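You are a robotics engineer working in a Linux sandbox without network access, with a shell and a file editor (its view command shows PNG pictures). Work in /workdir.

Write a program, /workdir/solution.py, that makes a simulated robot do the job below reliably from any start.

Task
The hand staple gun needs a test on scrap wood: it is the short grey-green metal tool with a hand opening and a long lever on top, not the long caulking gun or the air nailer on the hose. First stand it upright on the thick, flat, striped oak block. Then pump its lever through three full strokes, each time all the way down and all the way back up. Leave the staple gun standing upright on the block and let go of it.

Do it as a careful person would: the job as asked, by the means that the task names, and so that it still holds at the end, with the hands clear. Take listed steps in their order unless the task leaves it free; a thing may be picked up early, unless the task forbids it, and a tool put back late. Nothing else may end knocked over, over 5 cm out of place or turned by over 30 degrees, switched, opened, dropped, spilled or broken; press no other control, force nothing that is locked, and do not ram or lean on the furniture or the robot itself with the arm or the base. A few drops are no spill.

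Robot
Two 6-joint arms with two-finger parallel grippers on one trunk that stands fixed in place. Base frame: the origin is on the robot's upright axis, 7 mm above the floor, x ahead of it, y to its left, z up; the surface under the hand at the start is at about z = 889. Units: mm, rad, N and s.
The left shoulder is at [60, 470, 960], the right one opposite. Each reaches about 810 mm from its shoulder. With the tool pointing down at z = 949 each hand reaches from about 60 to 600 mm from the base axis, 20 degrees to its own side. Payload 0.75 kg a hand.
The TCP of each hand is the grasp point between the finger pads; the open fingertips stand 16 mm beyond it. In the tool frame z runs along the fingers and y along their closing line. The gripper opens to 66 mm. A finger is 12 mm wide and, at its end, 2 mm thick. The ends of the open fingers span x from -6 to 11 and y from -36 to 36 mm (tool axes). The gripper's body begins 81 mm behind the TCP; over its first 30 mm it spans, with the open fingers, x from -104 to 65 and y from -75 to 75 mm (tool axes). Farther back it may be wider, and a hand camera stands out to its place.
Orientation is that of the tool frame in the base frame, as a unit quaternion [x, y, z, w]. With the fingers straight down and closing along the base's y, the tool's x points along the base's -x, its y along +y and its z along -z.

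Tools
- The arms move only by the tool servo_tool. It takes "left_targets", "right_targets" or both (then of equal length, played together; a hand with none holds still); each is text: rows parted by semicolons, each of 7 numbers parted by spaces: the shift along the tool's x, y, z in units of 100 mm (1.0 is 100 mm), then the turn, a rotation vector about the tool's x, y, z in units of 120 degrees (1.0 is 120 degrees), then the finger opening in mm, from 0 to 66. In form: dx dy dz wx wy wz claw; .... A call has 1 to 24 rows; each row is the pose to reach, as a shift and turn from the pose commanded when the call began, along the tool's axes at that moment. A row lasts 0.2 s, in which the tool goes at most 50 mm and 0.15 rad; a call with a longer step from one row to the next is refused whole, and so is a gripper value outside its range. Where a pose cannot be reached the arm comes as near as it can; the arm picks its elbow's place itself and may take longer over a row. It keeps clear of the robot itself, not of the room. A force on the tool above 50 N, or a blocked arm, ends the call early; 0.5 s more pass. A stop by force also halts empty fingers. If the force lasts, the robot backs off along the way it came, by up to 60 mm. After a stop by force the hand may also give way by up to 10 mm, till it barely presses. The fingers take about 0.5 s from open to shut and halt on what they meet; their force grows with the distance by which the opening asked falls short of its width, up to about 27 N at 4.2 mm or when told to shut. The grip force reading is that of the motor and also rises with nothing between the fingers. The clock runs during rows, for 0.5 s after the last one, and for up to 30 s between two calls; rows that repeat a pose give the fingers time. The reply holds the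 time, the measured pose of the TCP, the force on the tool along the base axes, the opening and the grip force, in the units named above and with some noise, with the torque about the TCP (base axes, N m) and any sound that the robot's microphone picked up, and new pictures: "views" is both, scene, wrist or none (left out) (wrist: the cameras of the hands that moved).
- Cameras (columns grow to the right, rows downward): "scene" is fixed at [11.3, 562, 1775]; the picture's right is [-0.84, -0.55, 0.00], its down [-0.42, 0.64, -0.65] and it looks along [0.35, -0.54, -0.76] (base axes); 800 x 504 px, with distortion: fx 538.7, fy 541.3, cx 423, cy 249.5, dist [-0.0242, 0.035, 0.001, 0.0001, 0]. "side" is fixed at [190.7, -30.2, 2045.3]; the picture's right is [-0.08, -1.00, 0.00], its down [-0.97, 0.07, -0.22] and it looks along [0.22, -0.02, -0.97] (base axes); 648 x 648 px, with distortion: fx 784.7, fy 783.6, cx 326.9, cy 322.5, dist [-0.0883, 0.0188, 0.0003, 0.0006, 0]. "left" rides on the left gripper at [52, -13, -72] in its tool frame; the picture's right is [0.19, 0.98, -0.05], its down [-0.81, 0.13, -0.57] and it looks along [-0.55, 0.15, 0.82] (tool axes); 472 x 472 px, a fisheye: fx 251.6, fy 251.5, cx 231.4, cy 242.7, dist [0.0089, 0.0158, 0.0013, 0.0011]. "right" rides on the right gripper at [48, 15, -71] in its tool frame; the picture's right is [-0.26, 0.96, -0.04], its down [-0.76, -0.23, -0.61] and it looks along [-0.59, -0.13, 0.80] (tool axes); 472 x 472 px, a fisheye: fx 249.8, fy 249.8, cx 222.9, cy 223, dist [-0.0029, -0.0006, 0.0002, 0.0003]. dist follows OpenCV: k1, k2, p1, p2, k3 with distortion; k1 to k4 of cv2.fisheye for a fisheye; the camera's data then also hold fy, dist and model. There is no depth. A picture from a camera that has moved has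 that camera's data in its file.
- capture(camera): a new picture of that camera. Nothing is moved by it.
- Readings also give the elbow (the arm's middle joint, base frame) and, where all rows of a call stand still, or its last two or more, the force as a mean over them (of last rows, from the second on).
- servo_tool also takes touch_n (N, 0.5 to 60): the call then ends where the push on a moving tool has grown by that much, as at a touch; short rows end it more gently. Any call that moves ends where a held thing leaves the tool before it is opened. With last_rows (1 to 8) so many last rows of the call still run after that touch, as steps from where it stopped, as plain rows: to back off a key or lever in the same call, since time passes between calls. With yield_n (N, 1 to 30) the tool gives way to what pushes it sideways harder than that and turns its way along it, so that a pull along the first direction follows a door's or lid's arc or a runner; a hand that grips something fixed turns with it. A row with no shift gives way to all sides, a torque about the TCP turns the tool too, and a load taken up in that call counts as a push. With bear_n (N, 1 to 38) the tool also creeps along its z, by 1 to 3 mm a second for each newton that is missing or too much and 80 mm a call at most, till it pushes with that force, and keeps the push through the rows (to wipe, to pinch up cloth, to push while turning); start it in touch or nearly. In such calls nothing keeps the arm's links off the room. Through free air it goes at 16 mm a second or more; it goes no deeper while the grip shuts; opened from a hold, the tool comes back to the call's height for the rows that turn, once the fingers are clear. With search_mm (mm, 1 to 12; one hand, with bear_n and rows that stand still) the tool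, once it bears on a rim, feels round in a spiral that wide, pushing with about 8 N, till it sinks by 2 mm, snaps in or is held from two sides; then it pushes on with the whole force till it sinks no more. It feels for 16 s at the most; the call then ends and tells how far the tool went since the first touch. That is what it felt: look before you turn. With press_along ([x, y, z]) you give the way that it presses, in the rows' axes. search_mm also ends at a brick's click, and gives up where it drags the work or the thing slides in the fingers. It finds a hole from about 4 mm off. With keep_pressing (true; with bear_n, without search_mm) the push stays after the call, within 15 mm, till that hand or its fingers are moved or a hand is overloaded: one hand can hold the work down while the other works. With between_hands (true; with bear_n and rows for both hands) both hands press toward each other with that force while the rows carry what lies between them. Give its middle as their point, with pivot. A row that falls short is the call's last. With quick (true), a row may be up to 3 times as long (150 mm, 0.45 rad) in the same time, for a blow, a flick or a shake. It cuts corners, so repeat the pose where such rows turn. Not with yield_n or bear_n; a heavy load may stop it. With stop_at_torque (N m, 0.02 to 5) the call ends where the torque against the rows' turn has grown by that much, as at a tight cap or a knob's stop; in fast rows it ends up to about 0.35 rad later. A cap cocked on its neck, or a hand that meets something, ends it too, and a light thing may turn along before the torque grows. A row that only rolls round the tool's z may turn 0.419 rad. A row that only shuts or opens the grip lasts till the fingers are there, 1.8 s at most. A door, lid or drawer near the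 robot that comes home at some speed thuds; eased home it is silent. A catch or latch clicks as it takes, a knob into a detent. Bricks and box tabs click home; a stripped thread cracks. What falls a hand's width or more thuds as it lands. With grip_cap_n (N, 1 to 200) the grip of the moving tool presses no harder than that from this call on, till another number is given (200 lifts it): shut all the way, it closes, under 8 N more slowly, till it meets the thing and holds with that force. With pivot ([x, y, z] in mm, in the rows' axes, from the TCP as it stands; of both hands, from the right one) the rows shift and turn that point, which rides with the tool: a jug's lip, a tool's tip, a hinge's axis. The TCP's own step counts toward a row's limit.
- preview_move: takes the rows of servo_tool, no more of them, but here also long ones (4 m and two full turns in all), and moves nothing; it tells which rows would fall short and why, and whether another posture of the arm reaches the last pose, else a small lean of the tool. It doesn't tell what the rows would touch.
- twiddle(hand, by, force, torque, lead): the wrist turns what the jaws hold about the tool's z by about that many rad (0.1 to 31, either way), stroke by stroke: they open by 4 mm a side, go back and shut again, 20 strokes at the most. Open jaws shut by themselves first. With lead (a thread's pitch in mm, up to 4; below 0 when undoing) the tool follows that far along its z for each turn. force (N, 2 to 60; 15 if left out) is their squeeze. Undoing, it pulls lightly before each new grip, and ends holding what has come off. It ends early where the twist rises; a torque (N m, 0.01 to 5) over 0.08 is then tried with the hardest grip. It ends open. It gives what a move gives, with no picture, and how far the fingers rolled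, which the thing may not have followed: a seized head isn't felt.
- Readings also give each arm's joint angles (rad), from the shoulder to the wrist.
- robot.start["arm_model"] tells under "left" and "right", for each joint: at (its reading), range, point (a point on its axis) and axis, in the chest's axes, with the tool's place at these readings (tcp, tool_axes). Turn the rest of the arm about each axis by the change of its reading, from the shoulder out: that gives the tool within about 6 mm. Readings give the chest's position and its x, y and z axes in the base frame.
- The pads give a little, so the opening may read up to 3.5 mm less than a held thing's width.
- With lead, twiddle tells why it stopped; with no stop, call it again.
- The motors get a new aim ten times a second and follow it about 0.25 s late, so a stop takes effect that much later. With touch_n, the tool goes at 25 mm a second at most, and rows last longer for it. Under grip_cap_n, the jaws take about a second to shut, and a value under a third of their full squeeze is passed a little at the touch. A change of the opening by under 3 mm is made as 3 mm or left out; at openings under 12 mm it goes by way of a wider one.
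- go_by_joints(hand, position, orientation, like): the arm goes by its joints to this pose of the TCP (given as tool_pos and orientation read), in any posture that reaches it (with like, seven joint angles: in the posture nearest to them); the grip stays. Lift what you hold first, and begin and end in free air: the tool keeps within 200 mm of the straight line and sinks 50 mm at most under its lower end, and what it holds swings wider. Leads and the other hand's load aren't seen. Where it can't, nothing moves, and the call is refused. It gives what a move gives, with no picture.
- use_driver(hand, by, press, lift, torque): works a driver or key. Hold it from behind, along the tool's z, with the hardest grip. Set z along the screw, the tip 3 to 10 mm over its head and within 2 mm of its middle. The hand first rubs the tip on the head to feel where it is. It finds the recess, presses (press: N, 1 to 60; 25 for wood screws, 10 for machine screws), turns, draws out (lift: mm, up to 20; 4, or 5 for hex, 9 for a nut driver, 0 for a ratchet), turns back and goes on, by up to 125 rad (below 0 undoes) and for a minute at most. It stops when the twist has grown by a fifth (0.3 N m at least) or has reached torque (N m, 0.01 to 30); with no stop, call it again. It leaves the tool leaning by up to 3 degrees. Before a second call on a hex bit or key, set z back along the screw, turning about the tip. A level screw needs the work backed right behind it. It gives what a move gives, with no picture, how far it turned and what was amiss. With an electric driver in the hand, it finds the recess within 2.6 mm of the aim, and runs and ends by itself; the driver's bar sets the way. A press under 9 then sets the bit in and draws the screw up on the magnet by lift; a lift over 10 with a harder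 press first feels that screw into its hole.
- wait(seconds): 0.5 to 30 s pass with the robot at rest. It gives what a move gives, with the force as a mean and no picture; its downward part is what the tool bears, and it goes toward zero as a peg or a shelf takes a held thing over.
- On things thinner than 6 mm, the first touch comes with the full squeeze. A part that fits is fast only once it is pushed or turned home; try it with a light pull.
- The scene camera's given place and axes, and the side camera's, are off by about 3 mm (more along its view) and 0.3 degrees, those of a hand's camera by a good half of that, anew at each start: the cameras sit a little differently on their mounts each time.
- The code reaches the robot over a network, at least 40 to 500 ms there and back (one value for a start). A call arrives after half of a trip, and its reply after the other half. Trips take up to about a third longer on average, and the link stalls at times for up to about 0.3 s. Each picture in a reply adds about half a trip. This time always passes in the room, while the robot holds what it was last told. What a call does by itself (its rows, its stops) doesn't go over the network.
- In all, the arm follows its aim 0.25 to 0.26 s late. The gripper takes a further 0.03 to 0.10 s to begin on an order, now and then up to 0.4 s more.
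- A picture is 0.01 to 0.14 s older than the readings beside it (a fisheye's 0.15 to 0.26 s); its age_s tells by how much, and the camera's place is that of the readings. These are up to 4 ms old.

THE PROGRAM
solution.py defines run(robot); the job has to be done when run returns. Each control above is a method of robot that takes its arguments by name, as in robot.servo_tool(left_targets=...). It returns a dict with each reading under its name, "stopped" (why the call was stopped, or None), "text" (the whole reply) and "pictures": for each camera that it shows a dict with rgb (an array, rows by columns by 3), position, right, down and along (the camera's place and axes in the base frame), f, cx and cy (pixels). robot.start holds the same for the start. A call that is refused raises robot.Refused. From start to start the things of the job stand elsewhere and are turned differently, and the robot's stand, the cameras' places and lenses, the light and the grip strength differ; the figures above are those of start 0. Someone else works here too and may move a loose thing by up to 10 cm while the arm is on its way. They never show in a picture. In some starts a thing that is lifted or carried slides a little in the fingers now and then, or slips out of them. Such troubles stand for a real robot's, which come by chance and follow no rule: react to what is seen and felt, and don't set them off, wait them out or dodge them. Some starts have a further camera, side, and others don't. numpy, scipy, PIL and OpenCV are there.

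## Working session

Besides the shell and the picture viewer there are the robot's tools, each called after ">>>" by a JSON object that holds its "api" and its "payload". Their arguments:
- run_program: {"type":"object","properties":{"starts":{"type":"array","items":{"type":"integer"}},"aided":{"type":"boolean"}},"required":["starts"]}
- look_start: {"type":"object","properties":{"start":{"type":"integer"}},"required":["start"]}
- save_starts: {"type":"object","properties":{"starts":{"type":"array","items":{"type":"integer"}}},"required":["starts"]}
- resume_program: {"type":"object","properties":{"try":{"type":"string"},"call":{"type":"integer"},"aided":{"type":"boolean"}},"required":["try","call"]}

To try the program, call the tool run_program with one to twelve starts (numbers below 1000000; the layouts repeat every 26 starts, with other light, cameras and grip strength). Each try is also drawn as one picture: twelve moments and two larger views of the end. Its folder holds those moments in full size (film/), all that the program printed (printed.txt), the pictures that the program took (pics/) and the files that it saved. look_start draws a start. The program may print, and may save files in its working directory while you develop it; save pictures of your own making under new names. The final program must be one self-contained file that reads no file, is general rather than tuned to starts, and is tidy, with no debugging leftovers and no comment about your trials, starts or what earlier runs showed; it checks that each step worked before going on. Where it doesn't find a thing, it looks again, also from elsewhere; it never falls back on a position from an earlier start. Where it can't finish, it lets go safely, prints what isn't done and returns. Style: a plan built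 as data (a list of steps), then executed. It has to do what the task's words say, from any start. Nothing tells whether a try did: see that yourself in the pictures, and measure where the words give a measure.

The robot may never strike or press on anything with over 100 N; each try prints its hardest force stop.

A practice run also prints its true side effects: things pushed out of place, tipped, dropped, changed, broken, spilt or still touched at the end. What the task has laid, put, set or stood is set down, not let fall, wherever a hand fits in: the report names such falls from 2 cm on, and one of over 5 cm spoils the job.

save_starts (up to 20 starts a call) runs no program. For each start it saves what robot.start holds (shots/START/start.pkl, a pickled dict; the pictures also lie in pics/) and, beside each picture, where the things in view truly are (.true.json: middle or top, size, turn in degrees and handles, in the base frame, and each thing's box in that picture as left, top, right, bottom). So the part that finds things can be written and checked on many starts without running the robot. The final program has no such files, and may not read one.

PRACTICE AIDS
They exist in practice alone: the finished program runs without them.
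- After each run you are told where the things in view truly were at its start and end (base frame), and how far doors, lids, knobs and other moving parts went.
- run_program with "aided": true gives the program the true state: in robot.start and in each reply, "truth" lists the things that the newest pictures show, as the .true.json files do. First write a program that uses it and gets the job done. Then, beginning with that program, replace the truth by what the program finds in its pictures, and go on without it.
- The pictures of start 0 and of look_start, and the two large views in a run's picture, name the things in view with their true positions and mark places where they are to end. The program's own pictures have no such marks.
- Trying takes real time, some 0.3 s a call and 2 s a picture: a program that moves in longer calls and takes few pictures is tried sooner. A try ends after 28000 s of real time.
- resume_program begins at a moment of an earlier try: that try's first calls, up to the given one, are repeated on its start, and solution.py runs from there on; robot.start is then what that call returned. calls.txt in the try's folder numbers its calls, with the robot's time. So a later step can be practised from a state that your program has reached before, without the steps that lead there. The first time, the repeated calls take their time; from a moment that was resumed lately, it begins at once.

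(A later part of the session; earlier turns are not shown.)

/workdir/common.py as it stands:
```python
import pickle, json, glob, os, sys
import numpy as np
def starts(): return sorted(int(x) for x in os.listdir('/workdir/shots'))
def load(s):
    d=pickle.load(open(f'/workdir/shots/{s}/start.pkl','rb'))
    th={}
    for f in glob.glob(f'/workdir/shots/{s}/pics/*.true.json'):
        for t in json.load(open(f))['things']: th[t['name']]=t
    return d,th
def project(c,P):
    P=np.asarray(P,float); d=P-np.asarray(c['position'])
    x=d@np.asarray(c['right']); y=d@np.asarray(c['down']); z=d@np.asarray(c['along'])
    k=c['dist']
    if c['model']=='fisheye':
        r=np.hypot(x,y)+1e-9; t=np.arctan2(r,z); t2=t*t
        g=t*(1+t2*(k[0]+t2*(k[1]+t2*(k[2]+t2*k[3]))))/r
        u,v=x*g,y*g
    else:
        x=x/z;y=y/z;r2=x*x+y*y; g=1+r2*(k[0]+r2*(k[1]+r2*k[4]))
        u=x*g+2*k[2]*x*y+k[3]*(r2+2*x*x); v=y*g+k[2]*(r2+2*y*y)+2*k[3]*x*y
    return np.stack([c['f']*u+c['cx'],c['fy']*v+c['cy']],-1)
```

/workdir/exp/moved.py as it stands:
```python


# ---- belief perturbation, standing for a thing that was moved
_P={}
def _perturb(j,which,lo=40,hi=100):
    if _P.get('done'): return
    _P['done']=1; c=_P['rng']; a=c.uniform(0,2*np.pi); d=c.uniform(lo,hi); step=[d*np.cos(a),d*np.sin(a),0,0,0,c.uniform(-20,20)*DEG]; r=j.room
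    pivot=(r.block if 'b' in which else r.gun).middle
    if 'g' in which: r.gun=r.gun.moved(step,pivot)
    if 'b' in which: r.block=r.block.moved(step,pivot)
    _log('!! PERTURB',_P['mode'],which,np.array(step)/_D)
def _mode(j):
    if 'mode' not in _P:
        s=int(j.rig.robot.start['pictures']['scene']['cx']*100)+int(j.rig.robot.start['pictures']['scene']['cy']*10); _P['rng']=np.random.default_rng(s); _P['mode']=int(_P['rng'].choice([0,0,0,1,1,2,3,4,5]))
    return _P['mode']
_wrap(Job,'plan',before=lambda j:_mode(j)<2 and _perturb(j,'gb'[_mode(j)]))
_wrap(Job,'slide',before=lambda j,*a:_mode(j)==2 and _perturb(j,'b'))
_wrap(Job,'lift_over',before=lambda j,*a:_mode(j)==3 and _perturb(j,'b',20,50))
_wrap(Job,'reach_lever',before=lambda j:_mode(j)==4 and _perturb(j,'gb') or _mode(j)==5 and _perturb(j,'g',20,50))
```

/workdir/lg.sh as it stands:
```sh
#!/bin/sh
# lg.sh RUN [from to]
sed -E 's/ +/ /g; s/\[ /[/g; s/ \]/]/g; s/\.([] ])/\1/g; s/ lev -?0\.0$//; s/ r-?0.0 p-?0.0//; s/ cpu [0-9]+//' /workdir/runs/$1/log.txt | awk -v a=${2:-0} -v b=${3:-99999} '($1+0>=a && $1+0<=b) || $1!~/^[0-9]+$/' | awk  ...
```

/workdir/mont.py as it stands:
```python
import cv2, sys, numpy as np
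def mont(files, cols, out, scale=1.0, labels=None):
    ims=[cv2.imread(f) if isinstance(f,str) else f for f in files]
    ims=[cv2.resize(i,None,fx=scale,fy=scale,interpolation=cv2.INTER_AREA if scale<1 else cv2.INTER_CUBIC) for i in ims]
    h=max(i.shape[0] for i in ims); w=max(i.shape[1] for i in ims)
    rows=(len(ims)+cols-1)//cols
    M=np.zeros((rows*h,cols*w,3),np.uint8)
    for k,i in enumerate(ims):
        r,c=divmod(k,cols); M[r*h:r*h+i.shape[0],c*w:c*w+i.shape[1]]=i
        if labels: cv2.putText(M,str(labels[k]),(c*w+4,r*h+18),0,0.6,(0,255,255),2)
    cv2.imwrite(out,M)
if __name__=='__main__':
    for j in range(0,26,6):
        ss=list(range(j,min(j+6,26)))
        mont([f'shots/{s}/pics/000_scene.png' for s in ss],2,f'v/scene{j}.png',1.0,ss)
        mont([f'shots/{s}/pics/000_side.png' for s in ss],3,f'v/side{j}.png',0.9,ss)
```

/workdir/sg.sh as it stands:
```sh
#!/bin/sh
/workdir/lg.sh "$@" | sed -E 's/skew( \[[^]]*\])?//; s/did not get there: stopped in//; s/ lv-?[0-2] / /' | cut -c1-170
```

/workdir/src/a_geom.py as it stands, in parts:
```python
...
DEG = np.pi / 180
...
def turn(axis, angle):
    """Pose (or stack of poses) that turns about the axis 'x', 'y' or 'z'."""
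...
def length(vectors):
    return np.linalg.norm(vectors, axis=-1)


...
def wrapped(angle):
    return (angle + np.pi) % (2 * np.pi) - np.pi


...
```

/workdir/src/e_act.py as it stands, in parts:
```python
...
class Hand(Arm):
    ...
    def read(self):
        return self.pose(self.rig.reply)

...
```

>>> {"api": "run_program", "payload": {"starts": [598,599,600,601,602,603,604,605,606,608,609,610], "aided": true}}

```text
start 598: the program ran to its end; ended at 352 s after 215 calls; force stops 0; side effects: none; picture: runs/028_start598/film.png
truly, at the start (base frame, mm): staple gun middle [532.0, 109.0, 949.0], turned -119.0 degrees; oak worktop offcut middle [404.0, -225.0, 909.0], turned 81.0 degrees; staple gun lever middle [547.0, 134.0, 1030.0], turned to -0.0 degrees (shut 0.0, open 24.0); caulking gun rod middle [427.0, 613.0, 916.0], slid to 0.0 (shut 0.0, open 142.0); caulking gun middle [632.0, 473.0, 911.0], turned 45.0 degrees; caulking gun trigger middle [573.0, 567.0, 908.0], turned to -0.0 degrees (shut 0.0, open 24.0); nailer magazine middle [614.0, -429.0, 931.0], slid to 0.0 (shut 0.0, open 116.0); nailer magazine catch middle [649.0, -500.0, 931.0], slid to -0.0 (shut 0.0, open 3.0); nailer safety nose middle [593.0, -286.0, 920.0], slid to -0.0 (shut 0.0, open 8.0)
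truly, at the end (base frame, mm): staple gun middle [426.0, -209.0, 989.0], turned -109.0 degrees; oak worktop offcut middle [405.0, -225.0, 909.0], turned 81.0 degrees; staple gun lever middle [435.0, -182.0, 1070.0], turned to -0.0 degrees (shut 0.0, open 24.0)
truly, parts that move: staple gun lever turns from 0 (shut) to 24 (open) degrees: -0 at the start, -0 to 24 on the way, -0 at the end; caulking gun rod slides from 0 (shut) to 142 (open) mm: 0 at the start, 0 to 0 on the way, 0 at the end; caulking gun trigger turns from 0 (shut) to 24 (open) degrees: -0 at the start, -0 to -0 on the way, -0 at the end; nailer magazine slides from 0 (shut) to 116 (open) mm: 0 at the start, 0 to 0 on the way, 0 at the end; nailer magazine catch slides from 0 (shut) to 3 (open) mm: -0 at the start, -0 to -0 on the way, -0 at the end; nailer safety nose slides from 0 (shut) to 8 (open) mm: -0 at the start, -0 to -0 on the way, -0 at the end; nailer trigger slides from 0 (shut) to 7 (open) mm: -0 at the start, -0 to -0 on the way, -0 at the end; marking bench drawer slides from 0 (shut) to 337 (open) mm: 0 at the start, 0 to 0 on the way, 0 at the end
96 !! PERTURB 4 gb [ 41.3  45.7   0.    0.    0. / 103 look gun or the block is not where it was

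start 599: the program ran to its end; ended at 344 s after 279 calls; force stops 0; side effects: none; picture: runs/028_start599/film.png
truly, at the start (base frame, mm): staple gun middle [521.0, 59.0, 942.0], turned -42.0 degrees; oak worktop offcut middle [548.0, -226.0, 902.0], turned 4.0 degrees; staple gun lever middle [500.0, 78.0, 1020.0], turned to -0.0 degrees (shut 0.0, open 24.0)
truly, at the end (base frame, mm): staple gun middle [544.0, -214.0, 981.0], turned -140.0 degrees; oak worktop offcut middle [548.0, -226.0, 902.0], turned 4.0 degrees; staple gun lever middle [566.0, -196.0, 1059.0], turned to -0.0 degrees (shut 0.0, open 24.0)
truly, parts that move: staple gun lever turns from 0 (shut) to 24 (open) degrees: -0 at the start, -0 to 24 on the way, -0 at the end; caulking gun rod slides from 0 (shut) to 139 (open) mm: 0 at the start, 0 to 0 on the way, 0 at the end; marking bench drawer slides from 0 (shut) to 330 (open) mm: 26.5 at the start, 26.5 to 26.5 on the way, 26.5 at the end; nailer safety nose slides from 0 (shut) to 8 (open) mm: -0 at the start, -0 to -0 on the way, -0 at the end; nailer trigger slides from 0 (shut) to 7 (open) mm: -0 at the start, -0 to -0 on the way, -0 at the end; nailer magazine slides from 0 (shut) to 113 (open) mm: 0 at the start, 0 to 0 on the way, 0 at the end; air coupler collar slides from 0 (shut) to 6 (open) mm: -0 at the start, -0 to -0 on the way, -0 at the end; nailer magazine catch slides from 0 (shut) to 3 (open) mm: -0 at the start, -0 to -0 on the way, -0 at the end
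11 !! PERTURB 1 b [-47.7 -52.4   0.    0.    0.  / 16 look the block has been moved

start 600: the program ran to its end; ended at 300 s after 220 calls; force stops 1, the hardest at 50 N; side effects: none; picture: runs/028_start600/film.png
truly, at the start (base frame, mm): staple gun middle [515.0, 303.0, 849.0], turned -96.0 degrees; oak worktop offcut middle [451.0, -31.0, 813.0], turned 107.0 degrees; staple gun lever middle [518.0, 329.0, 920.0], turned to -0.0 degrees (shut 0.0, open 24.0); nozzle cap middle [477.0, 433.0, 820.0], turned -2.0 degrees
truly, at the end (base frame, mm): staple gun middle [453.0, -31.0, 884.0], turned 83.0 degrees; oak worktop offcut middle [451.0, -31.0, 813.0], turned 107.0 degrees; staple gun lever middle [450.0, -56.0, 955.0], turned to -0.0 degrees (shut 0.0, open 24.0)
truly, parts that move: staple gun lever turns from 0 (shut) to 24 (open) degrees: -0 at the start, -0 to 24 on the way, -0 at the end; marking bench drawer slides from 0 (shut) to 297 (open) mm: 0 at the start, 0 to 0 on the way, 0 at the end; nailer safety nose slides from 0 (shut) to 7 (open) mm: -0 at the start, -0 to -0 on the way, -0 at the end; caulking gun trigger turns from 0 (shut) to 24 (open) degrees: -0 at the start, -0 to -0 on the way, -0 at the end; iron heat dial turns from 0 (shut) to 270 (open) degrees: 0 at the start, 0 to 0 on the way, 0 at the end; nailer trigger slides from 0 (shut) to 6 (open) mm: -0 at the start, -0 to -0 on the way, -0 at the end; nailer magazine slides from 0 (shut) to 102 (open) mm: 0 at the start, 0 to 0 on the way, 0 at the end; nailer magazine catch slides from 0 (shut) to 3 (open) mm: -0 at the start, -0 to -0 on the way, -0 at the end
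104 !! PERTURB 5 g [26.5 21.4  0.   0.   0.  -9. / 190 right 1 (right 50 N (the readings are f

start 601: the program ran to its end; ended at 439 s after 299 calls; force stops 0; side effects: none; picture: runs/028_start601/film.png
truly, at the start (base frame, mm): staple gun middle [643.0, 203.0, 821.0], turned 96.0 degrees; oak worktop offcut middle [484.0, -78.0, 785.0], turned 17.0 degrees; staple gun lever middle [645.0, 177.0, 893.0], turned to -0.0 degrees (shut 0.0, open 24.0)
truly, at the end (base frame, mm): staple gun middle [484.0, -78.0, 857.0], turned 42.0 degrees; oak worktop offcut middle [484.0, -78.0, 785.0], turned 17.0 degrees; staple gun lever middle [465.0, -96.0, 929.0], turned to -0.0 degrees (shut 0.0, open 24.0)
truly, parts that move: staple gun lever turns from 0 (shut) to 24 (open) degrees: -0 at the start, -0 to 24 on the way, -0 at the end; iron heat dial turns from 0 (shut) to 270 (open) degrees: 0 at the start, 0 to 0 on the way, 0 at the end; caulking gun trigger turns from 0 (shut) to 24 (open) degrees: -0 at the start, -0 to -0 on the way, -0 at the end; marking bench drawer slides from 0 (shut) to 302 (open) mm: 0 at the start, 0 to 0 on the way, 0 at the end; nailer safety nose slides from 0 (shut) to 8 (open) mm: -0 at the start, -0 to -0 on the way, -0 at the end; nailer trigger slides from 0 (shut) to 7 (open) mm: -0 at the start, -0 to -0 on the way, -0 at the end; nailer magazine slides from 0 (shut) to 104 (open) mm: 0 at the start, 0 to 0 on the way, 0 at the end; nailer magazine catch slides from 0 (shut) to 3 (open) mm: -0 at the start, -0 to -0 on the way, -0 at the end
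12 !! PERTURB 0 g [71.8 34.   0.   0.   0.  -5.8 / 18 take gun is not where it was planned for / 239 finish gun does not stand well on the block

start 602: the program ran to its end; ended at 326 s after 250 calls; force stops 0; side effects: none; picture: runs/028_start602/film.png
truly, at the start (base frame, mm): staple gun middle [566.0, 46.0, 858.0], turned -48.0 degrees; oak worktop offcut middle [526.0, -169.0, 821.0], turned 84.0 degrees; staple gun lever middle [548.0, 66.0, 932.0], turned to -0.0 degrees (shut 0.0, open 24.0)
truly, at the end (base frame, mm): staple gun middle [528.0, -150.0, 895.0], turned -111.0 degrees; oak worktop offcut middle [526.0, -169.0, 821.0], turned 84.0 degrees; staple gun lever middle [538.0, -125.0, 968.0], turned to -0.0 degrees (shut 0.0, open 24.0)
truly, parts that move: staple gun lever turns from 0 (shut) to 24 (open) degrees: -0 at the start, -0 to 24 on the way, -0 at the end; nailer safety nose slides from 0 (shut) to 8 (open) mm: -0 at the start, -0 to -0 on the way, -0 at the end; marking bench drawer slides from 0 (shut) to 307 (open) mm: 0 at the start, 0 to 0 on the way, 0 at the end; nailer trigger slides from 0 (shut) to 7 (open) mm: -0 at the start, -0 to -0 on the way, -0 at the end; nailer magazine slides from 0 (shut) to 106 (open) mm: 0 at the start, 0 to 0 on the way, 0 at the end; nailer magazine catch slides from 0 (shut) to 3 (open) mm: -0 at the start, -0 to -0 on the way, -0 at the end; air coupler collar slides from 0 (shut) to 6 (open) mm: -0 at the start, -0 to -0 on the way, -0 at the end; samples bench drawer slides from 0 (shut) to 307 (open) mm: 45 at the start, 45 to 45 on the way, 45 at the end
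121 !! PERTURB 4 gb [ -4.9 -68.4   0.    0.    0 / 126 look gun or the block is not where it was

start 603: the program ran to its end; ended at 354 s after 235 calls; force stops 0; side effects: none; picture: runs/028_start603/film.png
truly, at the start (base frame, mm): staple gun middle [512.0, 160.0, 839.0], turned 138.0 degrees; oak worktop offcut middle [452.0, -217.0, 803.0], turned 95.0 degrees; staple gun lever middle [531.0, 142.0, 911.0], turned to -0.0 degrees (shut 0.0, open 24.0); nailer safety nose middle [603.0, -140.0, 814.0], slid to -0.0 (shut 0.0, open 8.0)
truly, at the end (base frame, mm): staple gun middle [456.0, -214.0, 875.0], turned 61.0 degrees; oak worktop offcut middle [452.0, -217.0, 803.0], turned 95.0 degrees; staple gun lever middle [444.0, -237.0, 947.0], turned to -0.0 degrees (shut 0.0, open 24.0)
truly, parts that move: staple gun lever turns from 0 (shut) to 24 (open) degrees: -0 at the start, -0 to 24 on the way, -0 at the end; nailer safety nose slides from 0 (shut) to 8 (open) mm: -0 at the start, -0 to -0 on the way, -0 at the end; caulking gun rod slides from 0 (shut) to 127 (open) mm: 0 at the start, 0 to 0 on the way, 0 at the end; marking bench drawer slides from 0 (shut) to 301 (open) mm: 0 at the start, 0 to 0 on the way, 0 at the end; nailer trigger slides from 0 (shut) to 7 (open) mm: -0 at the start, -0 to -0 on the way, -0 at the end; nailer magazine slides from 0 (shut) to 103 (open) mm: 0 at the start, 0 to 0 on the way, 0 at the end; nailer magazine catch slides from 0 (shut) to 3 (open) mm: -0 at the start, -0 to -0 on the way, -0 at the end; air coupler collar slides from 0 (shut) to 6 (open) mm: -0 at the start, -0 to -0 on the way, -0 at the end
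127 !! PERTURB 4 gb [ 30.5 -48.9   0.    0.    0 / 132 look gun or the block is not where it was

start 604: the program ran to its end; ended at 341 s after 265 calls; force stops 0; side effects: none; picture: runs/028_start604/film.png
truly, at the start (base frame, mm): staple gun middle [535.0, 210.0, 969.0], turned 152.0 degrees; oak worktop offcut middle [436.0, -141.0, 932.0], turned -100.0 degrees; staple gun lever middle [559.0, 197.0, 1044.0], turned to -0.0 degrees (shut 0.0, open 24.0); caulking gun middle [562.0, 600.0, 934.0], turned 28.0 degrees; nozzle cap middle [597.0, 430.0, 940.0], turned 27.0 degrees; caulking gun rod middle [419.0, 781.0, 939.0], slid to 0.0 (shut 0.0, open 132.0); caulking gun trigger middle [535.0, 700.0, 931.0], turned to -0.0 degrees (shut 0.0, open 24.0)
truly, at the end (base frame, mm): staple gun middle [422.0, -93.0, 1007.0], turned 117.0 degrees; oak worktop offcut middle [436.0, -141.0, 932.0], turned -100.0 degrees; staple gun lever middle [434.0, -117.0, 1081.0], turned to -0.0 degrees (shut 0.0, open 24.0)
truly, parts that move: staple gun lever turns from 0 (shut) to 24 (open) degrees: -0 at the start, -0 to 24 on the way, -0 at the end; caulking gun rod slides from 0 (shut) to 132 (open) mm: 0 at the start, 0 to 0 on the way, 0 at the end; caulking gun trigger turns from 0 (shut) to 24 (open) degrees: -0 at the start, -0 to -0 on the way, -0 at the end; nailer safety nose slides from 0 (shut) to 8 (open) mm: -0 at the start, -0 to -0 on the way, -0 at the end; marking bench drawer slides from 0 (shut) to 312 (open) mm: 0 at the start, 0 to 0 on the way, 0 at the end; nailer trigger slides from 0 (shut) to 7 (open) mm: -0 at the start, -0 to -0 on the way, -0 at the end; nailer magazine slides from 0 (shut) to 107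 (open) mm: 0 at the start, 0 to 0 on the way, 0 at the end; nailer magazine catch slides from 0 (shut) to 3 (open) mm: -0 at the start, -0 to -0 on the way, -0 at the end
26 !! PERTURB 2 b [68.6 47.5  0.   0.   0.   3.8 / 31 look the block has been moved

start 605: the program ran to its end; ended at 407 s after 290 calls; force stops 0; side effects: none; picture: runs/028_start605/film.png
truly, at the start (base frame, mm): staple gun middle [470.0, 102.0, 1026.0], turned 26.0 degrees; oak worktop offcut middle [440.0, -208.0, 985.0], turned -120.0 degrees; staple gun lever middle [444.0, 89.0, 1108.0], turned to -0.0 degrees (shut 0.0, open 24.0); caulking gun middle [626.0, 512.0, 988.0], turned 2.0 degrees; nozzle cap middle [581.0, 327.0, 994.0], turned 2.0 degrees; nailer magazine middle [640.0, -398.0, 1008.0], slid to 0.0 (shut 0.0, open 117.0); nailer magazine catch middle [678.0, -468.0, 1008.0], slid to -0.0 (shut 0.0, open 3.0); nailer safety nose middle [613.0, -253.0, 997.0], slid to -0.0 (shut 0.0, open 9.0); caulking gun trigger middle [647.0, 623.0, 985.0], turned to -0.0 degrees (shut 0.0, open 24.0); caulking gun rod middle [570.0, 757.0, 993.0], slid to 0.0 (shut 0.0, open 144.0)
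truly, at the end (base frame, mm): staple gun middle [414.0, -181.0, 1067.0], turned -121.0 degrees; oak worktop offcut middle [441.0, -208.0, 985.0], turned -120.0 degrees; staple gun lever middle [430.0, -156.0, 1148.0], turned to -0.0 degrees (shut 0.0, open 24.0); nozzle cap middle [581.0, 327.0, 994.0], turned 2.0 degrees; caulking gun middle [626.0, 512.0, 988.0], turned 2.0 degrees; nailer magazine middle [640.0, -398.0, 1008.0], slid to 0.0 (shut 0.0, open 117.0)
truly, parts that move: staple gun lever turns from 0 (shut) to 24 (open) degrees: -0 at the start, -0 to 24 on the way, -0 at the end; nailer magazine slides from 0 (shut) to 117 (open) mm: 0 at the start, 0 to 0 on the way, 0 at the end; nailer magazine catch slides from 0 (shut) to 3 (open) mm: -0 at the start, -0 to -0 on the way, -0 at the end; nailer safety nose slides from 0 (shut) to 9 (open) mm: -0 at the start, -0 to -0 on the way, -0 at the end; caulking gun trigger turns from 0 (shut) to 24 (open) degrees: -0 at the start, -0 to -0 on the way, -0 at the end; caulking gun rod slides from 0 (shut) to 144 (open) mm: 0 at the start, 0 to 0 on the way, 0 at the end; nailer trigger slides from 0 (shut) to 7 (open) mm: -0 at the start, -0 to -0 on the way, -0 at the end; marking bench drawer slides from 0 (shut) to 341 (open) mm: 0 at the start, 0 to 0 on the way, 0 at the end
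12 !! PERTURB 1 b [14.1 95.4  0.   0.   0.  10.1 / 19 look the block has been moved

start 606: the program ran to its end; ended at 331 s after 238 calls; force stops 0; side effects: none; picture: runs/028_start606/film.png
truly, at the start (base frame, mm): staple gun middle [575.0, 177.0, 879.0], turned 133.0 degrees; oak worktop offcut middle [487.0, -166.0, 842.0], turned -115.0 degrees; staple gun lever middle [593.0, 158.0, 953.0], turned to -0.0 degrees (shut 0.0, open 24.0)
truly, at the end (base frame, mm): staple gun middle [490.0, -167.0, 916.0], turned 43.0 degrees; oak worktop offcut middle [487.0, -166.0, 842.0], turned -115.0 degrees; staple gun lever middle [471.0, -186.0, 989.0], turned to -0.0 degrees (shut 0.0, open 24.0)
truly, parts that move: staple gun lever turns from 0 (shut) to 24 (open) degrees: -0 at the start, -0 to 24 on the way, -0 at the end; caulking gun rod slides from 0 (shut) to 130 (open) mm: 0 at the start, 0 to 0 on the way, 0 at the end; marking bench drawer slides from 0 (shut) to 308 (open) mm: 0 at the start, 0 to 0 on the way, 0 at the end; caulking gun trigger turns from 0 (shut) to 24 (open) degrees: -0 at the start, -0 to -0 on the way, -0 at the end; nailer safety nose slides from 0 (shut) to 8 (open) mm: -0 at the start, -0 to -0 on the way, -0 at the end; nailer trigger slides from 0 (shut) to 7 (open) mm: -0 at the start, -0 to -0 on the way, -0 at the end; nailer magazine slides from 0 (shut) to 106 (open) mm: 0 at the start, 0 to 0 on the way, 0 at the end; nailer magazine catch slides from 0 (shut) to 3 (open) mm: -0 at the start, -0 to -0 on the way, -0 at the end
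11 !! PERTURB 1 b [ 84.5 -16.1   0.    0.    0.  / 16 look the block has been moved

start 608: the program ran to its end; ended at 338 s after 277 calls; force stops 0; side effects: none; picture: runs/028_start608/film.png
truly, at the start (base frame, mm): staple gun middle [467.0, 116.0, 982.0], turned -32.0 degrees; oak worktop offcut middle [441.0, -256.0, 940.0], turned -111.0 degrees; staple gun lever middle [442.0, 132.0, 1064.0], turned to -0.0 degrees (shut 0.0, open 24.0); caulking gun middle [645.0, 588.0, 942.0], turned 18.0 degrees; nozzle cap middle [653.0, 396.0, 949.0], turned 18.0 degrees; nailer magazine middle [673.0, -353.0, 963.0], slid to 0.0 (shut 0.0, open 118.0)
truly, at the end (base frame, mm): staple gun middle [433.0, -240.0, 1023.0], turned -134.0 degrees; oak worktop offcut middle [441.0, -256.0, 940.0], turned -111.0 degrees; staple gun lever middle [454.0, -219.0, 1105.0], turned to -0.0 degrees (shut 0.0, open 24.0)
truly, parts that move: staple gun lever turns from 0 (shut) to 24 (open) degrees: -0 at the start, -0 to 24 on the way, -0 at the end; nailer magazine slides from 0 (shut) to 118 (open) mm: 0 at the start, 0 to 0 on the way, 0 at the end; caulking gun rod slides from 0 (shut) to 145 (open) mm: 0 at the start, 0 to 0 on the way, 0 at the end; marking bench drawer slides from 0 (shut) to 344 (open) mm: 0 at the start, 0 to 0 on the way, 0 at the end; nailer safety nose slides from 0 (shut) to 9 (open) mm: -0 at the start, -0 to -0 on the way, -0 at the end; nailer trigger slides from 0 (shut) to 8 (open) mm: -0 at the start, -0 to -0 on the way, -0 at the end; nailer magazine catch slides from 0 (shut) to 3 (open) mm: -0 at the start, -0 to -0 on the way, -0 at the end; air coupler collar slides from 0 (shut) to 6 (open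) mm: -0 at the start, -0 to -0 on the way, -0 at the end
151 !! PERTURB 4 gb [ 63.7 -17.8   0.    0.    0 / 158 look gun or the block is not where it was

start 609: the program ran to its end; ended at 353 s after 295 calls; force stops 0; side effects: none; picture: runs/028_start609/film.png
truly, at the start (base frame, mm): staple gun middle [620.0, 208.0, 920.0], turned 88.0 degrees; oak worktop offcut middle [503.0, -86.0, 884.0], turned -94.0 degrees; staple gun lever middle [620.0, 182.0, 991.0], turned to -0.0 degrees (shut 0.0, open 24.0); nozzle cap middle [612.0, 366.0, 891.0], turned 24.0 degrees
truly, at the end (base frame, mm): staple gun middle [491.0, -84.0, 955.0], turned 108.0 degrees; oak worktop offcut middle [503.0, -86.0, 884.0], turned -94.0 degrees; staple gun lever middle [499.0, -109.0, 1026.0], turned to -0.0 degrees (shut 0.0, open 24.0)
truly, parts that move: staple gun lever turns from 0 (shut) to 24 (open) degrees: -0 at the start, -0 to 24 on the way, -0 at the end; caulking gun trigger turns from 0 (shut) to 24 (open) degrees: -0 at the start, -0 to -0 on the way, -0 at the end; marking bench drawer slides from 0 (shut) to 298 (open) mm: 0 at the start, 0 to 0 on the way, 0 at the end; nailer safety nose slides from 0 (shut) to 7 (open) mm: -0 at the start, -0 to -0 on the way, -0 at the end; iron heat dial turns from 0 (shut) to 270 (open) degrees: 0 at the start, 0 to 0 on the way, 0 at the end; nailer trigger slides from 0 (shut) to 7 (open) mm: -0 at the start, -0 to -0 on the way, -0 at the end; nailer magazine slides from 0 (shut) to 103 (open) mm: 0 at the start, 0 to 0 on the way, 0 at the end; nailer magazine catch slides from 0 (shut) to 3 (open) mm: -0 at the start, -0 to -0 on the way, -0 at the end
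12 !! PERTURB 1 b [ 31.9 -25.4   0.    0.    0.  / 18 look the block has been moved

start 610: the program ran to its end; ended at 231 s after 189 calls; force stops 0; side effects: none; picture: runs/028_start610/film.png
truly, at the start (base frame, mm): staple gun middle [616.0, 242.0, 927.0], turned 108.0 degrees; oak worktop offcut middle [483.0, -125.0, 887.0], turned 53.0 degrees; staple gun lever middle [625.0, 214.0, 1007.0], turned to -0.0 degrees (shut 0.0, open 24.0)
truly, at the end (base frame, mm): staple gun middle [510.0, -79.0, 967.0], turned 114.0 degrees; oak worktop offcut middle [483.0, -125.0, 887.0], turned 53.0 degrees; staple gun lever middle [522.0, -106.0, 1047.0], turned to -0.0 degrees (shut 0.0, open 24.0)
truly, parts that move: staple gun lever turns from 0 (shut) to 24 (open) degrees: -0 at the start, -0 to 24 on the way, -0 at the end; marking bench drawer slides from 0 (shut) to 335 (open) mm: 47.8 at the start, 47.8 to 47.8 on the way, 47.8 at the end; nailer safety nose slides from 0 (shut) to 8 (open) mm: -0 at the start, -0 to -0 on the way, -0 at the end; nailer trigger slides from 0 (shut) to 7 (open) mm: -0 at the start, -0 to -0 on the way, -0 at the end; nailer magazine slides from 0 (shut) to 115 (open) mm: 0 at the start, 0 to 0 on the way, 0 at the end; nailer magazine catch slides from 0 (shut) to 3 (open) mm: -0 at the start, -0 to -0 on the way, -0 at the end; air coupler collar slides from 0 (shut) to 6 (open) mm: -0 at the start, -0 to -0 on the way, -0 at the end
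87 !! PERTURB 5 g [ 27.8 -18.9   0.    0.    0.
```

```bash
cd /workdir; python chk.py '028*'; ./sg.sh 028_start601 215 262 | grep -v ' mv '
```

```text
028_start598 t350 peaks [24.0, 24.0, 24.0] F46 margin 24 tilt end 0 max 3 hi 61 takes 1 surveys 2  
028_start599 t343 peaks [24.0, 24.0, 24.0] F45 margin 25 tilt end 0 max 6 hi 77 takes 3 surveys 2  
028_start600 t298 peaks [24.0, 24.0, 24.0] F45 margin 40 tilt end 0 max 9 hi 56 takes 1 surveys 1  
028_start601 t437 peaks [24.0, 24.0, 24.0] F46 margin 41 tilt end 0 max 5 hi 51 takes 3 surveys 3 side 
028_start602 t326 peaks [24.0, 24.0, 24.0] F41 margin 20 tilt end 0 max 6 hi 52 takes 2 surveys 2  
028_start603 t353 peaks [24.0, 24.0, 24.0] F49 margin 32 tilt end 0 max 5 hi 56 takes 2 surveys 2  
028_start604 t339 peaks [24.0, 24.0, 24.0] F42 margin 4 tilt end 0 max 2 hi 58 takes 2 surveys 2 side 
028_start605 t406 peaks [24.0, 24.0, 24.0] F43 margin 35 tilt end 0 max 4 hi 64 takes 3 surveys 2 side 
028_start606 t330 peaks [24.0, 24.0, 24.0] F47 margin 41 tilt end 0 max 8 hi 52 takes 3 surveys 2  
028_start608 t337 peaks [24.0, 24.0, 24.0] F46 margin 34 tilt end 0 max 4 hi 57 takes 2 surveys 2 side 
028_start609 t352 peaks [24.0, 24.0, 24.0] F41 margin 37 tilt end 0 max 22 hi 54 takes 3 surveys 2 side 
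028_start610 t230 peaks [24.0, 24.0, 24.0] F41 margin 10 tilt end 0 max 2 hi 57 takes 1 surveys 1  
223 look [451.2 -81.5 806.1] y90.2 err [1.2 -3.5 2.7] 0.2 sup sc0.72/11 si0.60/50 le0.70/23 ri0.87/56 blk 0.94 lv24  
223 STEP let_up
230 look [450.5 -81.8 806.1] y90.4 err [1.5 -3.8 2.7] 0.4 sup sc0.81/19 si0.69/53 le0.74/30 ri0.85/81 blk 0.93  
230 STEP finish
239 look [450.8 -82 806.1] y90.2 err [1.8 -4 2.7] 0.2 sup sc0.00/0 si0.69/59 le0.76/30 ri0.83/34 blk 0.93  
239 !! SETBACK in finish the staple gun does not stand well on the block
239 STEP get_clear
251 look [450.8 -82.3 806.1] y90.2 err [1.8 -4.3 2.7] 0.2 sup sc0.89/49 si0.69/59 le0.73/30 ri0.84/34 blk 0.94  
251 STEP take R x14 p8 [450.8 -82.3 806.1 90.2]
257 look [450.2 -81.5 806.1] y90.5 err [1.2 -3.5 2.7] 0.5 sup sc0.86/31 si0.61/28 le0.71/26 ri0.89/75 blk 0.94  
```

```bash
cd /workdir && ./sg.sh 028_start604 60 175 | grep -v ' mv ' | cut -c1-150; echo; ./sg.sh 028_start601 100 160 | grep -v ' mv ' | cut -c1-150
```

```text
68 look [538.7 209.5 909.7] y151.6 err [3.7 -0.5 -3.3] -0.4 sup sc0.88/56 si0.78/40 le0.83/41 ri0.79/34 blk 0.92  
68 STEP take L x18 p-48f [538.7 209.5 909.7 151.6]
74 look [538.4 209.7 909.7] y151.6 err [3.4 -0.3 -3.3] -0.4 sup sc0.88/56 si0.75/34 le0.88/63 ri0.78/34 blk 0.93  
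80 look [538.7 209.7 909.7] y151.7 err [3.7 -0.3 -3.3] -0.3 sup sc0.87/52 si0.79/30 le0.73/75 ri0.80/29 blk 0.93  
82 STEP slide [457.8 46.9 909.7 168]
87 look [539.5 209.6 909.9] y151.6 r-0.5 p-0.1 err [4.3 -0.8 -3.2] -0.4 sup sc0.85/45 si0.77/23 le0.79/51 ri0.81/22 blk 0.93  
91 STEP lower [438 51.7 1019.8 168.4]
98 look [457 44 909.7] y167.8 r0.6 p0.1 err [3 -1.4 -4.3] -0.2 sup sc0.88/47 si0.69/15 le0.84/50 ri0.85/44 blk 0.90  
98 STEP lift_over [428.5 -110.8 946.6 115.5]
104 look [459.1 38.8 964.8] y168.2 r0.5 p-0.9 err [3.1 -1.9 -3.2] 0.2 sup sc0.85/50 si0.63/16 le0.84/50 ri0.80/35 blk 0.93  
110 look [441.9 -0.6 959.2] y150.6 r-0.8 p-2.1 err [3.3 -1.2 -2.9] -0.4 sup sc0.76/36 si0.63/21 le0.68/50 ri0.79/47 blk 0.92  
116 look [442.4 -2.7 971.5] y150.6 r-0.4 p-2.4 err [3.2 -2.2 -1.6] 0.6 sup sc0.80/36 si0.63/21 le0.67/49 ri0.78/46 blk 0.92  | T [441 -2 1029] y150.0 
122 look [433.9 -54.6 969] y133.3 r-0.3 p-1.3 err [2.6 -1.7 -3] 0.3 sup sc0.72/36 si0.58/21 le0.74/49 ri0.74/52 blk 0.92  | T [432 -54 1028] y133.0 t2
128 look [428 -103.7 966.5] y115.5 r-1.0 p-1.6 err [3.7 -2.6 -2.6] 0.5 sup sc0.76/47 si0.55/18 le0.79/49 ri0.69/57 blk 0.92  | T [424 -103 1025] y115.
128 STEP set_down
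128 STEP lower [416.3 -88.9 1057.2 115]
132 STEP slide [428.5 -110.8 946.6 115.5]
137 look [427.9 -106.8 947.7] y114.8 r-0.3 p-0.0 err [3.6 -3 -3.3] -0.2 sup sc0.81/47 si0.60/18 le0.68/48 ri0.77/54 blk 0.93  
137 STEP slide [428.5 -110.8 946.6 115.5]
142 look [428.7 -106.7 947.9] y115.9 r-0.8 p0.1 err [4 -1.9 -3.2] 0.9 sup sc0.79/46 si0.54/18 le0.80/49 ri0.72/55 blk 0.93  | T [424 -105 1007] y115.0
142 STEP let_go
148 look [427.1 -106.5 946.6] y115.2 err [3.1 -1.5 -4.5] 0.2 sup sc0.80/49 si0.65/16 le0.73/58 ri0.75/56 blk 0.91  
154 look [426.8 -106 946.6] y115.1 err [2.8 -1 -4.5] 0.1 sup sc0.82/57 si0.65/24 le0.73/69 ri0.76/74 blk 0.93  
154 STEP reach_lever
162 look [426.4 -105.7 946.6] y114.9 err [2.4 -0.7 -4.5] -0.1 sup sc0.83/57 si0.62/28 le0.73/22 ri0.66/96 blk 0.92  
169 look [426.4 -105.8 946.6] y114.9 err [2.4 -0.8 -4.5] -0.1 sup sc0.82/57 si0.62/28 le0.73/22 ri0.73/106 blk 0.92  
169 STEP press_down
171 STEP bear_down

102 STEP slide [442.4 -96.1 806.1 89.2]
107 look [434 -88.6 809.2] y91.7 r5.0 p0.3 err [1.6 -6.2 5.6] 0.7 sup sc0.00/0 si0.79/26 le0.86/56 ri0.78/33 blk 0.93  
108 STEP lower [442.5 -82.7 917 -98.1]
115 look [445 -95.1 808.5] y89.2 r-0.3 p0.3 err [0.8 -5.8 5.1] 0.2 sup sc0.00/0 si0.75/28 le0.88/55 ri0.53/28 blk 0.93  
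115 STEP slide [442.4 -96.1 806.1 89.2]
120 look [445.2 -94.9 808.3] y89.2 r-0.3 p0.1 err [0.9 -5.8 5] 0.2 sup sc0.00/0 si0.76/28 le0.87/55 ri0.59/28 blk 0.94  
120 STEP let_go
126 look [445.9 -94.3 806.1] y89.6 err [0.9 -5.3 2.7] 0.6 sup sc0.00/0 si0.70/29 le0.80/75 ri0.69/30 blk 0.93  
132 look [445.9 -94.5 806.1] y89.5 err [0.9 -5.5 2.7] 0.5 sup sc0.00/0 si0.69/21 le0.89/99 ri0.73/34 blk 0.91  
132 STEP reach_lever
142 look [446.1 -93.5 806.1] y89.2 err [1.1 -4.5 2.7] 0.2 sup sc0.81/24 si0.69/60 le0.76/29 ri0.87/62 blk 0.94  
149 look [446.1 -93 806.1] y89.0 err [1.1 -4 2.7] -0.0 sup sc0.79/20 si0.69/54 le0.75/30 ri0.87/79 blk 0.93  
149 STEP press_down
150 STEP bear_down
```

```bash
cd /workdir && cat > t_creep.py <<'E'
from dev import *
import re
for pat in sys.argv[1:]:
  for d in sorted(glob.glob('runs/'+pat)):
    log=open(d+'/log.txt').read().split('\n')
    i=[k for k,l in enumerate(log) if 'STEP press_down' in l]
    if not i: continue
    def T(k):
        for l in log[k::-1]:
            m=re.search(r'\| T \[([^]]*)\] y([-0-9.]+)',l)
            if m: return np.array(m[1].split(),float),float(m[2])
    ups=[k for k,l in enumerate(log) if 'STEP let_up' in l]; end=[k for k,l in enumerate(log) if 'STEP finish' in l]
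    if not end or len(i)!=3 or len(ups)!=3: continue
    p0,y0=T(i[0]); R=turn('z',y0*DEG)[:3,:3]
    side=[l.split()[2] for l in log[i[0]:] if ' mv ' in l][0]; sh=np.array([60,470*(1 if side=='l' else -1)])
    w=p0[:2]-sh; rel=wrapped(np.arctan2(w[1],w[0])-y0*DEG)/DEG
    print(d[5:],side,'rel %4d'%rel,'r%d'%length(w),' '.join('%d,%d'%tuple(((T(k)[0]-p0)@R)[:2].round()) for k in (ups[0],i[1],ups[1],i[2],ups[2],end[0])),'yaw %d'%(T(end[0])[1]-y0))
E
python t_creep.py '028*' '027*' '026*' '024*'
```

```text
028_start598 r rel  130 r445 -4,-3 -5,-3 -10,-6 -11,-7 -17,-10 -18,-11 yaw -11
028_start599 r rel  164 r541 -4,-3 -3,-4 -5,-4 -6,-3 -8,-4 -8,-4 yaw -3
028_start600 r rel  -35 r591 0,0 0,0 0,-1 0,0 0,1 -1,2 yaw -1
028_start601 r rel  -44 r541 5,0 5,0 8,-3 8,-2 11,-5 11,-4 yaw 1
028_start602 r rel  140 r541 -7,4 -9,6 -13,8 -14,8 -21,11 -23,12 yaw -4
028_start603 r rel  -26 r461 3,-1 2,-2 5,-3 4,-3 9,-3 9,-4 yaw 2
028_start604 r rel  -69 r515 1,0 1,0 7,-1 7,-2 12,-2 12,-3 yaw 2
028_start605 r rel  158 r446 -2,1 -3,2 -5,3 -6,4 -9,5 -10,5 yaw -2
028_start606 r rel   -7 r526 0,0 0,0 0,0 0,0 0,0 -1,1 yaw 0
028_start608 r rel  165 r426 -2,-1 -4,-1 -7,-1 -7,-1 -11,-3 -13,-3 yaw 1
028_start609 r rel  -66 r579 -1,-1 -2,1 -2,-2 -2,1 -2,-2 -2,1 yaw 0
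028_start610 r rel  -72 r593 1,-1 0,0 1,-3 1,1 5,-2 5,-1 yaw 1
027_start345 r rel  149 r475 -3,-1 -6,-2 -2,-2 -4,-2 -4,-2 -7,-2 yaw -4
027_start360 r rel -110 r497 -4,-3 -4,-3 -7,-6 -7,-6 -7,-6 -7,-6 yaw 2
027_start451 r rel  -21 r686 1,-1 1,-1 1,-1 1,-1 1,0 1,0 yaw 0
027_start477 r rel  -20 r684 0,0 0,0 0,0 0,0 1,1 1,1 yaw 0
027_start503 r rel    0 r677 0,0 0,0 0,0 0,0 0,0 0,0 yaw 0
026_start319 r rel   21 r447 -1,0 -2,-1 -1,-1 -1,-1 -1,0 -2,1 yaw 0
026_start328 r rel   -5 r460 4,1 4,1 6,1 6,1 7,1 6,2 yaw -1
026_start354 r rel   -2 r463 2,0 1,1 3,2 2,2 4,2 4,2 yaw 0
026_start399 r rel  -19 r687 0,0 0,0 0,0 0,0 0,0 0,0 yaw 0
026_start425 r rel   -7 r684 0,0 0,0 0,0 0,0 0,0 0,0 yaw 0
024_start260 r rel  169 r427 -6,1 -9,1 -16,1 -20,0 -27,0 -31,0 yaw 0
024_start264 r rel  141 r551 -11,1 -12,2 -20,1 -20,1 -28,4 -31,5 yaw -1
024_start267 r rel  159 r442 -7,2 -10,2 -15,4 -19,5 -23,6 -28,6 yaw -2
024_start273 r rel  -51 r538 0,-1 -4,-1 -6,1 -9,5 -10,3 -12,3 yaw -1
024_start276 r rel   -1 r470 2,0 2,0 5,0 5,0 8,1 8,1 yaw 0
024_start281 r rel  -55 r624 0,-3 -1,0 0,-5 1,-1 0,-4 1,-1 yaw 1
024_start282 r rel  -69 r460 0,-1 0,0 2,-1 2,-1 5,-2 4,-1 yaw 0
```

```bash
cd /workdir && ./sg.sh 028_start602 178 215 | cut -c1-130; ./sg.sh 028_start598 150 180 | cut -c1-130
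```

```text
178 mv r z1024.6 e0,3,2 d228 L32 F0,0,-7 g0 | T [518 -162 895] y-109.0 t0
182 look [515.2 -162.7 836.5] y-108.5 err [-2.8 -0.7 -3.5] 0.5 sup sc0.89/68 le0.82/40 ri0.88/44 blk 0.92  
182 STEP press_down
183 mv r z1005.7 e-2,1,0 d230 L3 F2,0,6 g0 
183 STEP bear_down
184 mv r z999.5 e1,1,4 d231 L0 F2,1,9 g0 
185 mv r z994.9 e1,1,5 d232 L-5 F5,1,11 g0 | T [518 -162 895] y-109.0 t0 lev 2.4
186 mv r z990.4 e1,1,5 d232 L-11 F-5,0,10 g0 | T [518 -162 895] y-109.0 t0 lev 4.5
187 mv r z983.8 e1,1,3 d232 L-14 F-11,2,10 g0 | T [518 -162 895] y-109.0 t0 lev 7.8
188 mv r z980.0 e0,1,6 d232 L-20 F-8,2,13 g0 | T [518 -162 895] y-109.0 t0 lev 9.8
189 mv r z975.5 e1,0,5 d233 L-26 F1,1,20 g0 | T [518 -162 895] y-109.0 t0 lev 12.1
190 mv r z971.5 e1,-1,6 d233 L-32 F-2,3,21 g0 | T [519 -162 895] y-109.0 t1 lev 14.0
191 mv r z967.3 e1,0,6 d234 L-37 F-2,2,25 g0 | T [518 -162 895] y-109.0 t0 lev 16.1
192 mv r z962.4 e2,-1,5 d234 L-42 F-2,1,28 g0 | T [519 -161 895] y-109.0 t0 lev 18.5
193 mv r z958.0 e2,-1,6 d235 L-48 F0,1,31 g0 | T [519 -161 895] y-109.0 t0 lev 20.4
194 mv r z957.0 d235 L-50 F-4,1,30 g0 | T [519 -161 895] y-109.0 t0 lev 21.0
195 mv r z955.8 d235 L-52 F-5,1,32 g0 | T [519 -161 895] y-109.0 t0 lev 21.7
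196 mv r z954.3 d236 L-53 F-7,0,33 g0 | T [520 -161 895] y-109.0 t0 lev 22.4
197 mv r z953.3 d236 L-55 F-6,1,33 g0 | T [520 -160 895] y-110.0 t0 lev 22.8
198 mv r z950.9 d236 L-56 F-26,1,29 g0 | T [520 -160 895] y-110.0 t0 lev 24.0
199 mv r z950.9 d236 L-57 F-26,2,29 g0 
200 mv r z950.9 d236 L-59 F-9,0,35 g0 
201 mv r z950.9 d235 L-62 F-10,0,36 g0 | T [521 -159 895] y-110.0 t0 lev 24.0
205 look [518.8 -159.9 836.5] y-109.5 err [-2.2 -0.9 -3.5] 0.5 sup sc0.81/30 le0.73/23 ri0.84/35 blk 0.94 lv24  
205 STEP let_up
206 mv r z994.4 d229 L4 F0,1,2 g0 | T [521 -159 895] y-110.0 t0 lev 3.5
207 mv r z1024.3 e-2,2,1 d224 L33 F0,0,-8 g0 | T [522 -158 895] y-110.0 t0
211 look [520.1 -159.1 836.5] y-109.6 err [-1.9 -1.1 -3.5] 0.4 sup sc0.82/48 le0.80/41 ri0.88/43 blk 0.92  
211 STEP press_down
212 mv r z1004.2 e-2,0,-2 d225 L5 F1,0,6 g0 
212 STEP bear_down
213 mv r z998.8 e1,0,5 d226 L0 F4,0,9 g0 | T [523 -157 895] y-111.0 t0 lev 0.1
214 mv r z994.3 e1,0,6 d228 L-4 F4,0,12 g0 | T [523 -157 895] y-111.0 t0 lev 2.5
215 mv r z991.6 e0,0,7 d227 L-12 F2,-1,13 g0 | T [523 -157 895] y-111.0 t0 lev 4.0
150 mv r z1126.1 e-1,-2,0 d218 L6 F-21,-1,-13 g0 | T [432 -223 989] y-101.0 t0
154 look [431.9 -224.7 926.3] y-100.6 err [-0.1 -1.7 -2.5] 0.4 sup sc0.80/91 le0.80/25 ri0.79/52 blk 0.93  
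154 STEP press_down
155 mv r z1109.6 e0,-1,0 d228 L21 F23,0,10 g0 
155 STEP bear_down
156 mv r z1108.3 e-2,0,9 d235 L12 F21,0,13 g0 
157 mv r z1107.8 e-2,0,10 d235 L2 F9,-1,9 g0 | T [432 -223 989] y-101.0 t0 lev 0.2
158 mv r z1104.0 e-3,1,6 d235 L-3 F-12,0,-2 g0 | T [432 -223 989] y-101.0 t1 lev 1.8
159 mv r z1099.0 e-1,0,5 d237 L-8 F6,0,15 g0 | T [432 -223 989] y-101.0 t0 lev 4.0
160 mv r z1092.4 e0,0,3 d237 L-12 F1,0,18 g0 | T [432 -223 989] y-101.0 t0 lev 7.0
161 mv r z1083.8 e0,-1,1 d240 L-13 F5,0,19 g0 | T [433 -223 989] y-101.0 t0 lev 10.8
162 mv r z1079.4 e-1,-2,6 d242 L-19 F1,0,22 g0 | T [433 -223 989] y-101.0 t1 lev 12.9
163 mv r z1074.8 e-1,-2,5 d243 L-24 F-1,0,24 g0 | T [433 -223 989] y-101.0 t1 lev 14.9
164 mv r z1068.7 e-1,-2,4 d245 L-28 F-5,-2,26 g0 | T [433 -223 989] y-101.0 t1 lev 17.6
165 mv r z1063.7 e0,-3,5 d246 L-33 F-7,-2,29 g0 | T [433 -222 990] y-101.0 t2 lev 19.9
166 mv r z1057.5 e1,1,4 d248 L-37 F-7,-4,30 g0 | T [429 -219 989] y-104.0 t0 lev 22.4
167 mv r z1054.2 d249 L-37 F-4,-4,32 g0 | T [429 -218 989] y-104.0 t0 lev 23.9
168 mv r z1053.9 d249 L-40 F1,-3,39 g0 | T [430 -217 990] y-104.0 t1 lev 24.0
169 mv r z1054.2 d249 L-41 F6,-1,44 g0 | T [429 -216 992] y-105.0 t2 lev 24.0
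170 mv r z1053.7 d250 L-37 F-11,-3,31 g0 | T [429 -217 990] y-105.0 t1 lev 24.0
174 look [427.8 -218.9 926.3] y-104.1 err [-1.2 -1.9 -2.5] 0.9 sup sc0.82/64 le0.79/25 ri0.69/44 blk 0.89 lv24  | T [429 -217 989]
174 STEP let_up
175 mv r z1101.1 d230 L1 F-13,2,-1 g0 | T [429 -217 989] y-105.0 t0 lev 4.5
176 mv r z1125.0 e0,1,-1 d217 L7 F-21,0,-12 g0 | T [429 -216 989] y-105.0 t0
180 look [429.1 -217.6 926.3] y-104.7 err [0.1 -1.6 -2.5] 0.3 sup sc0.81/87 le0.81/28 ri0.76/52 blk 0.92  
180 STEP press_down
```

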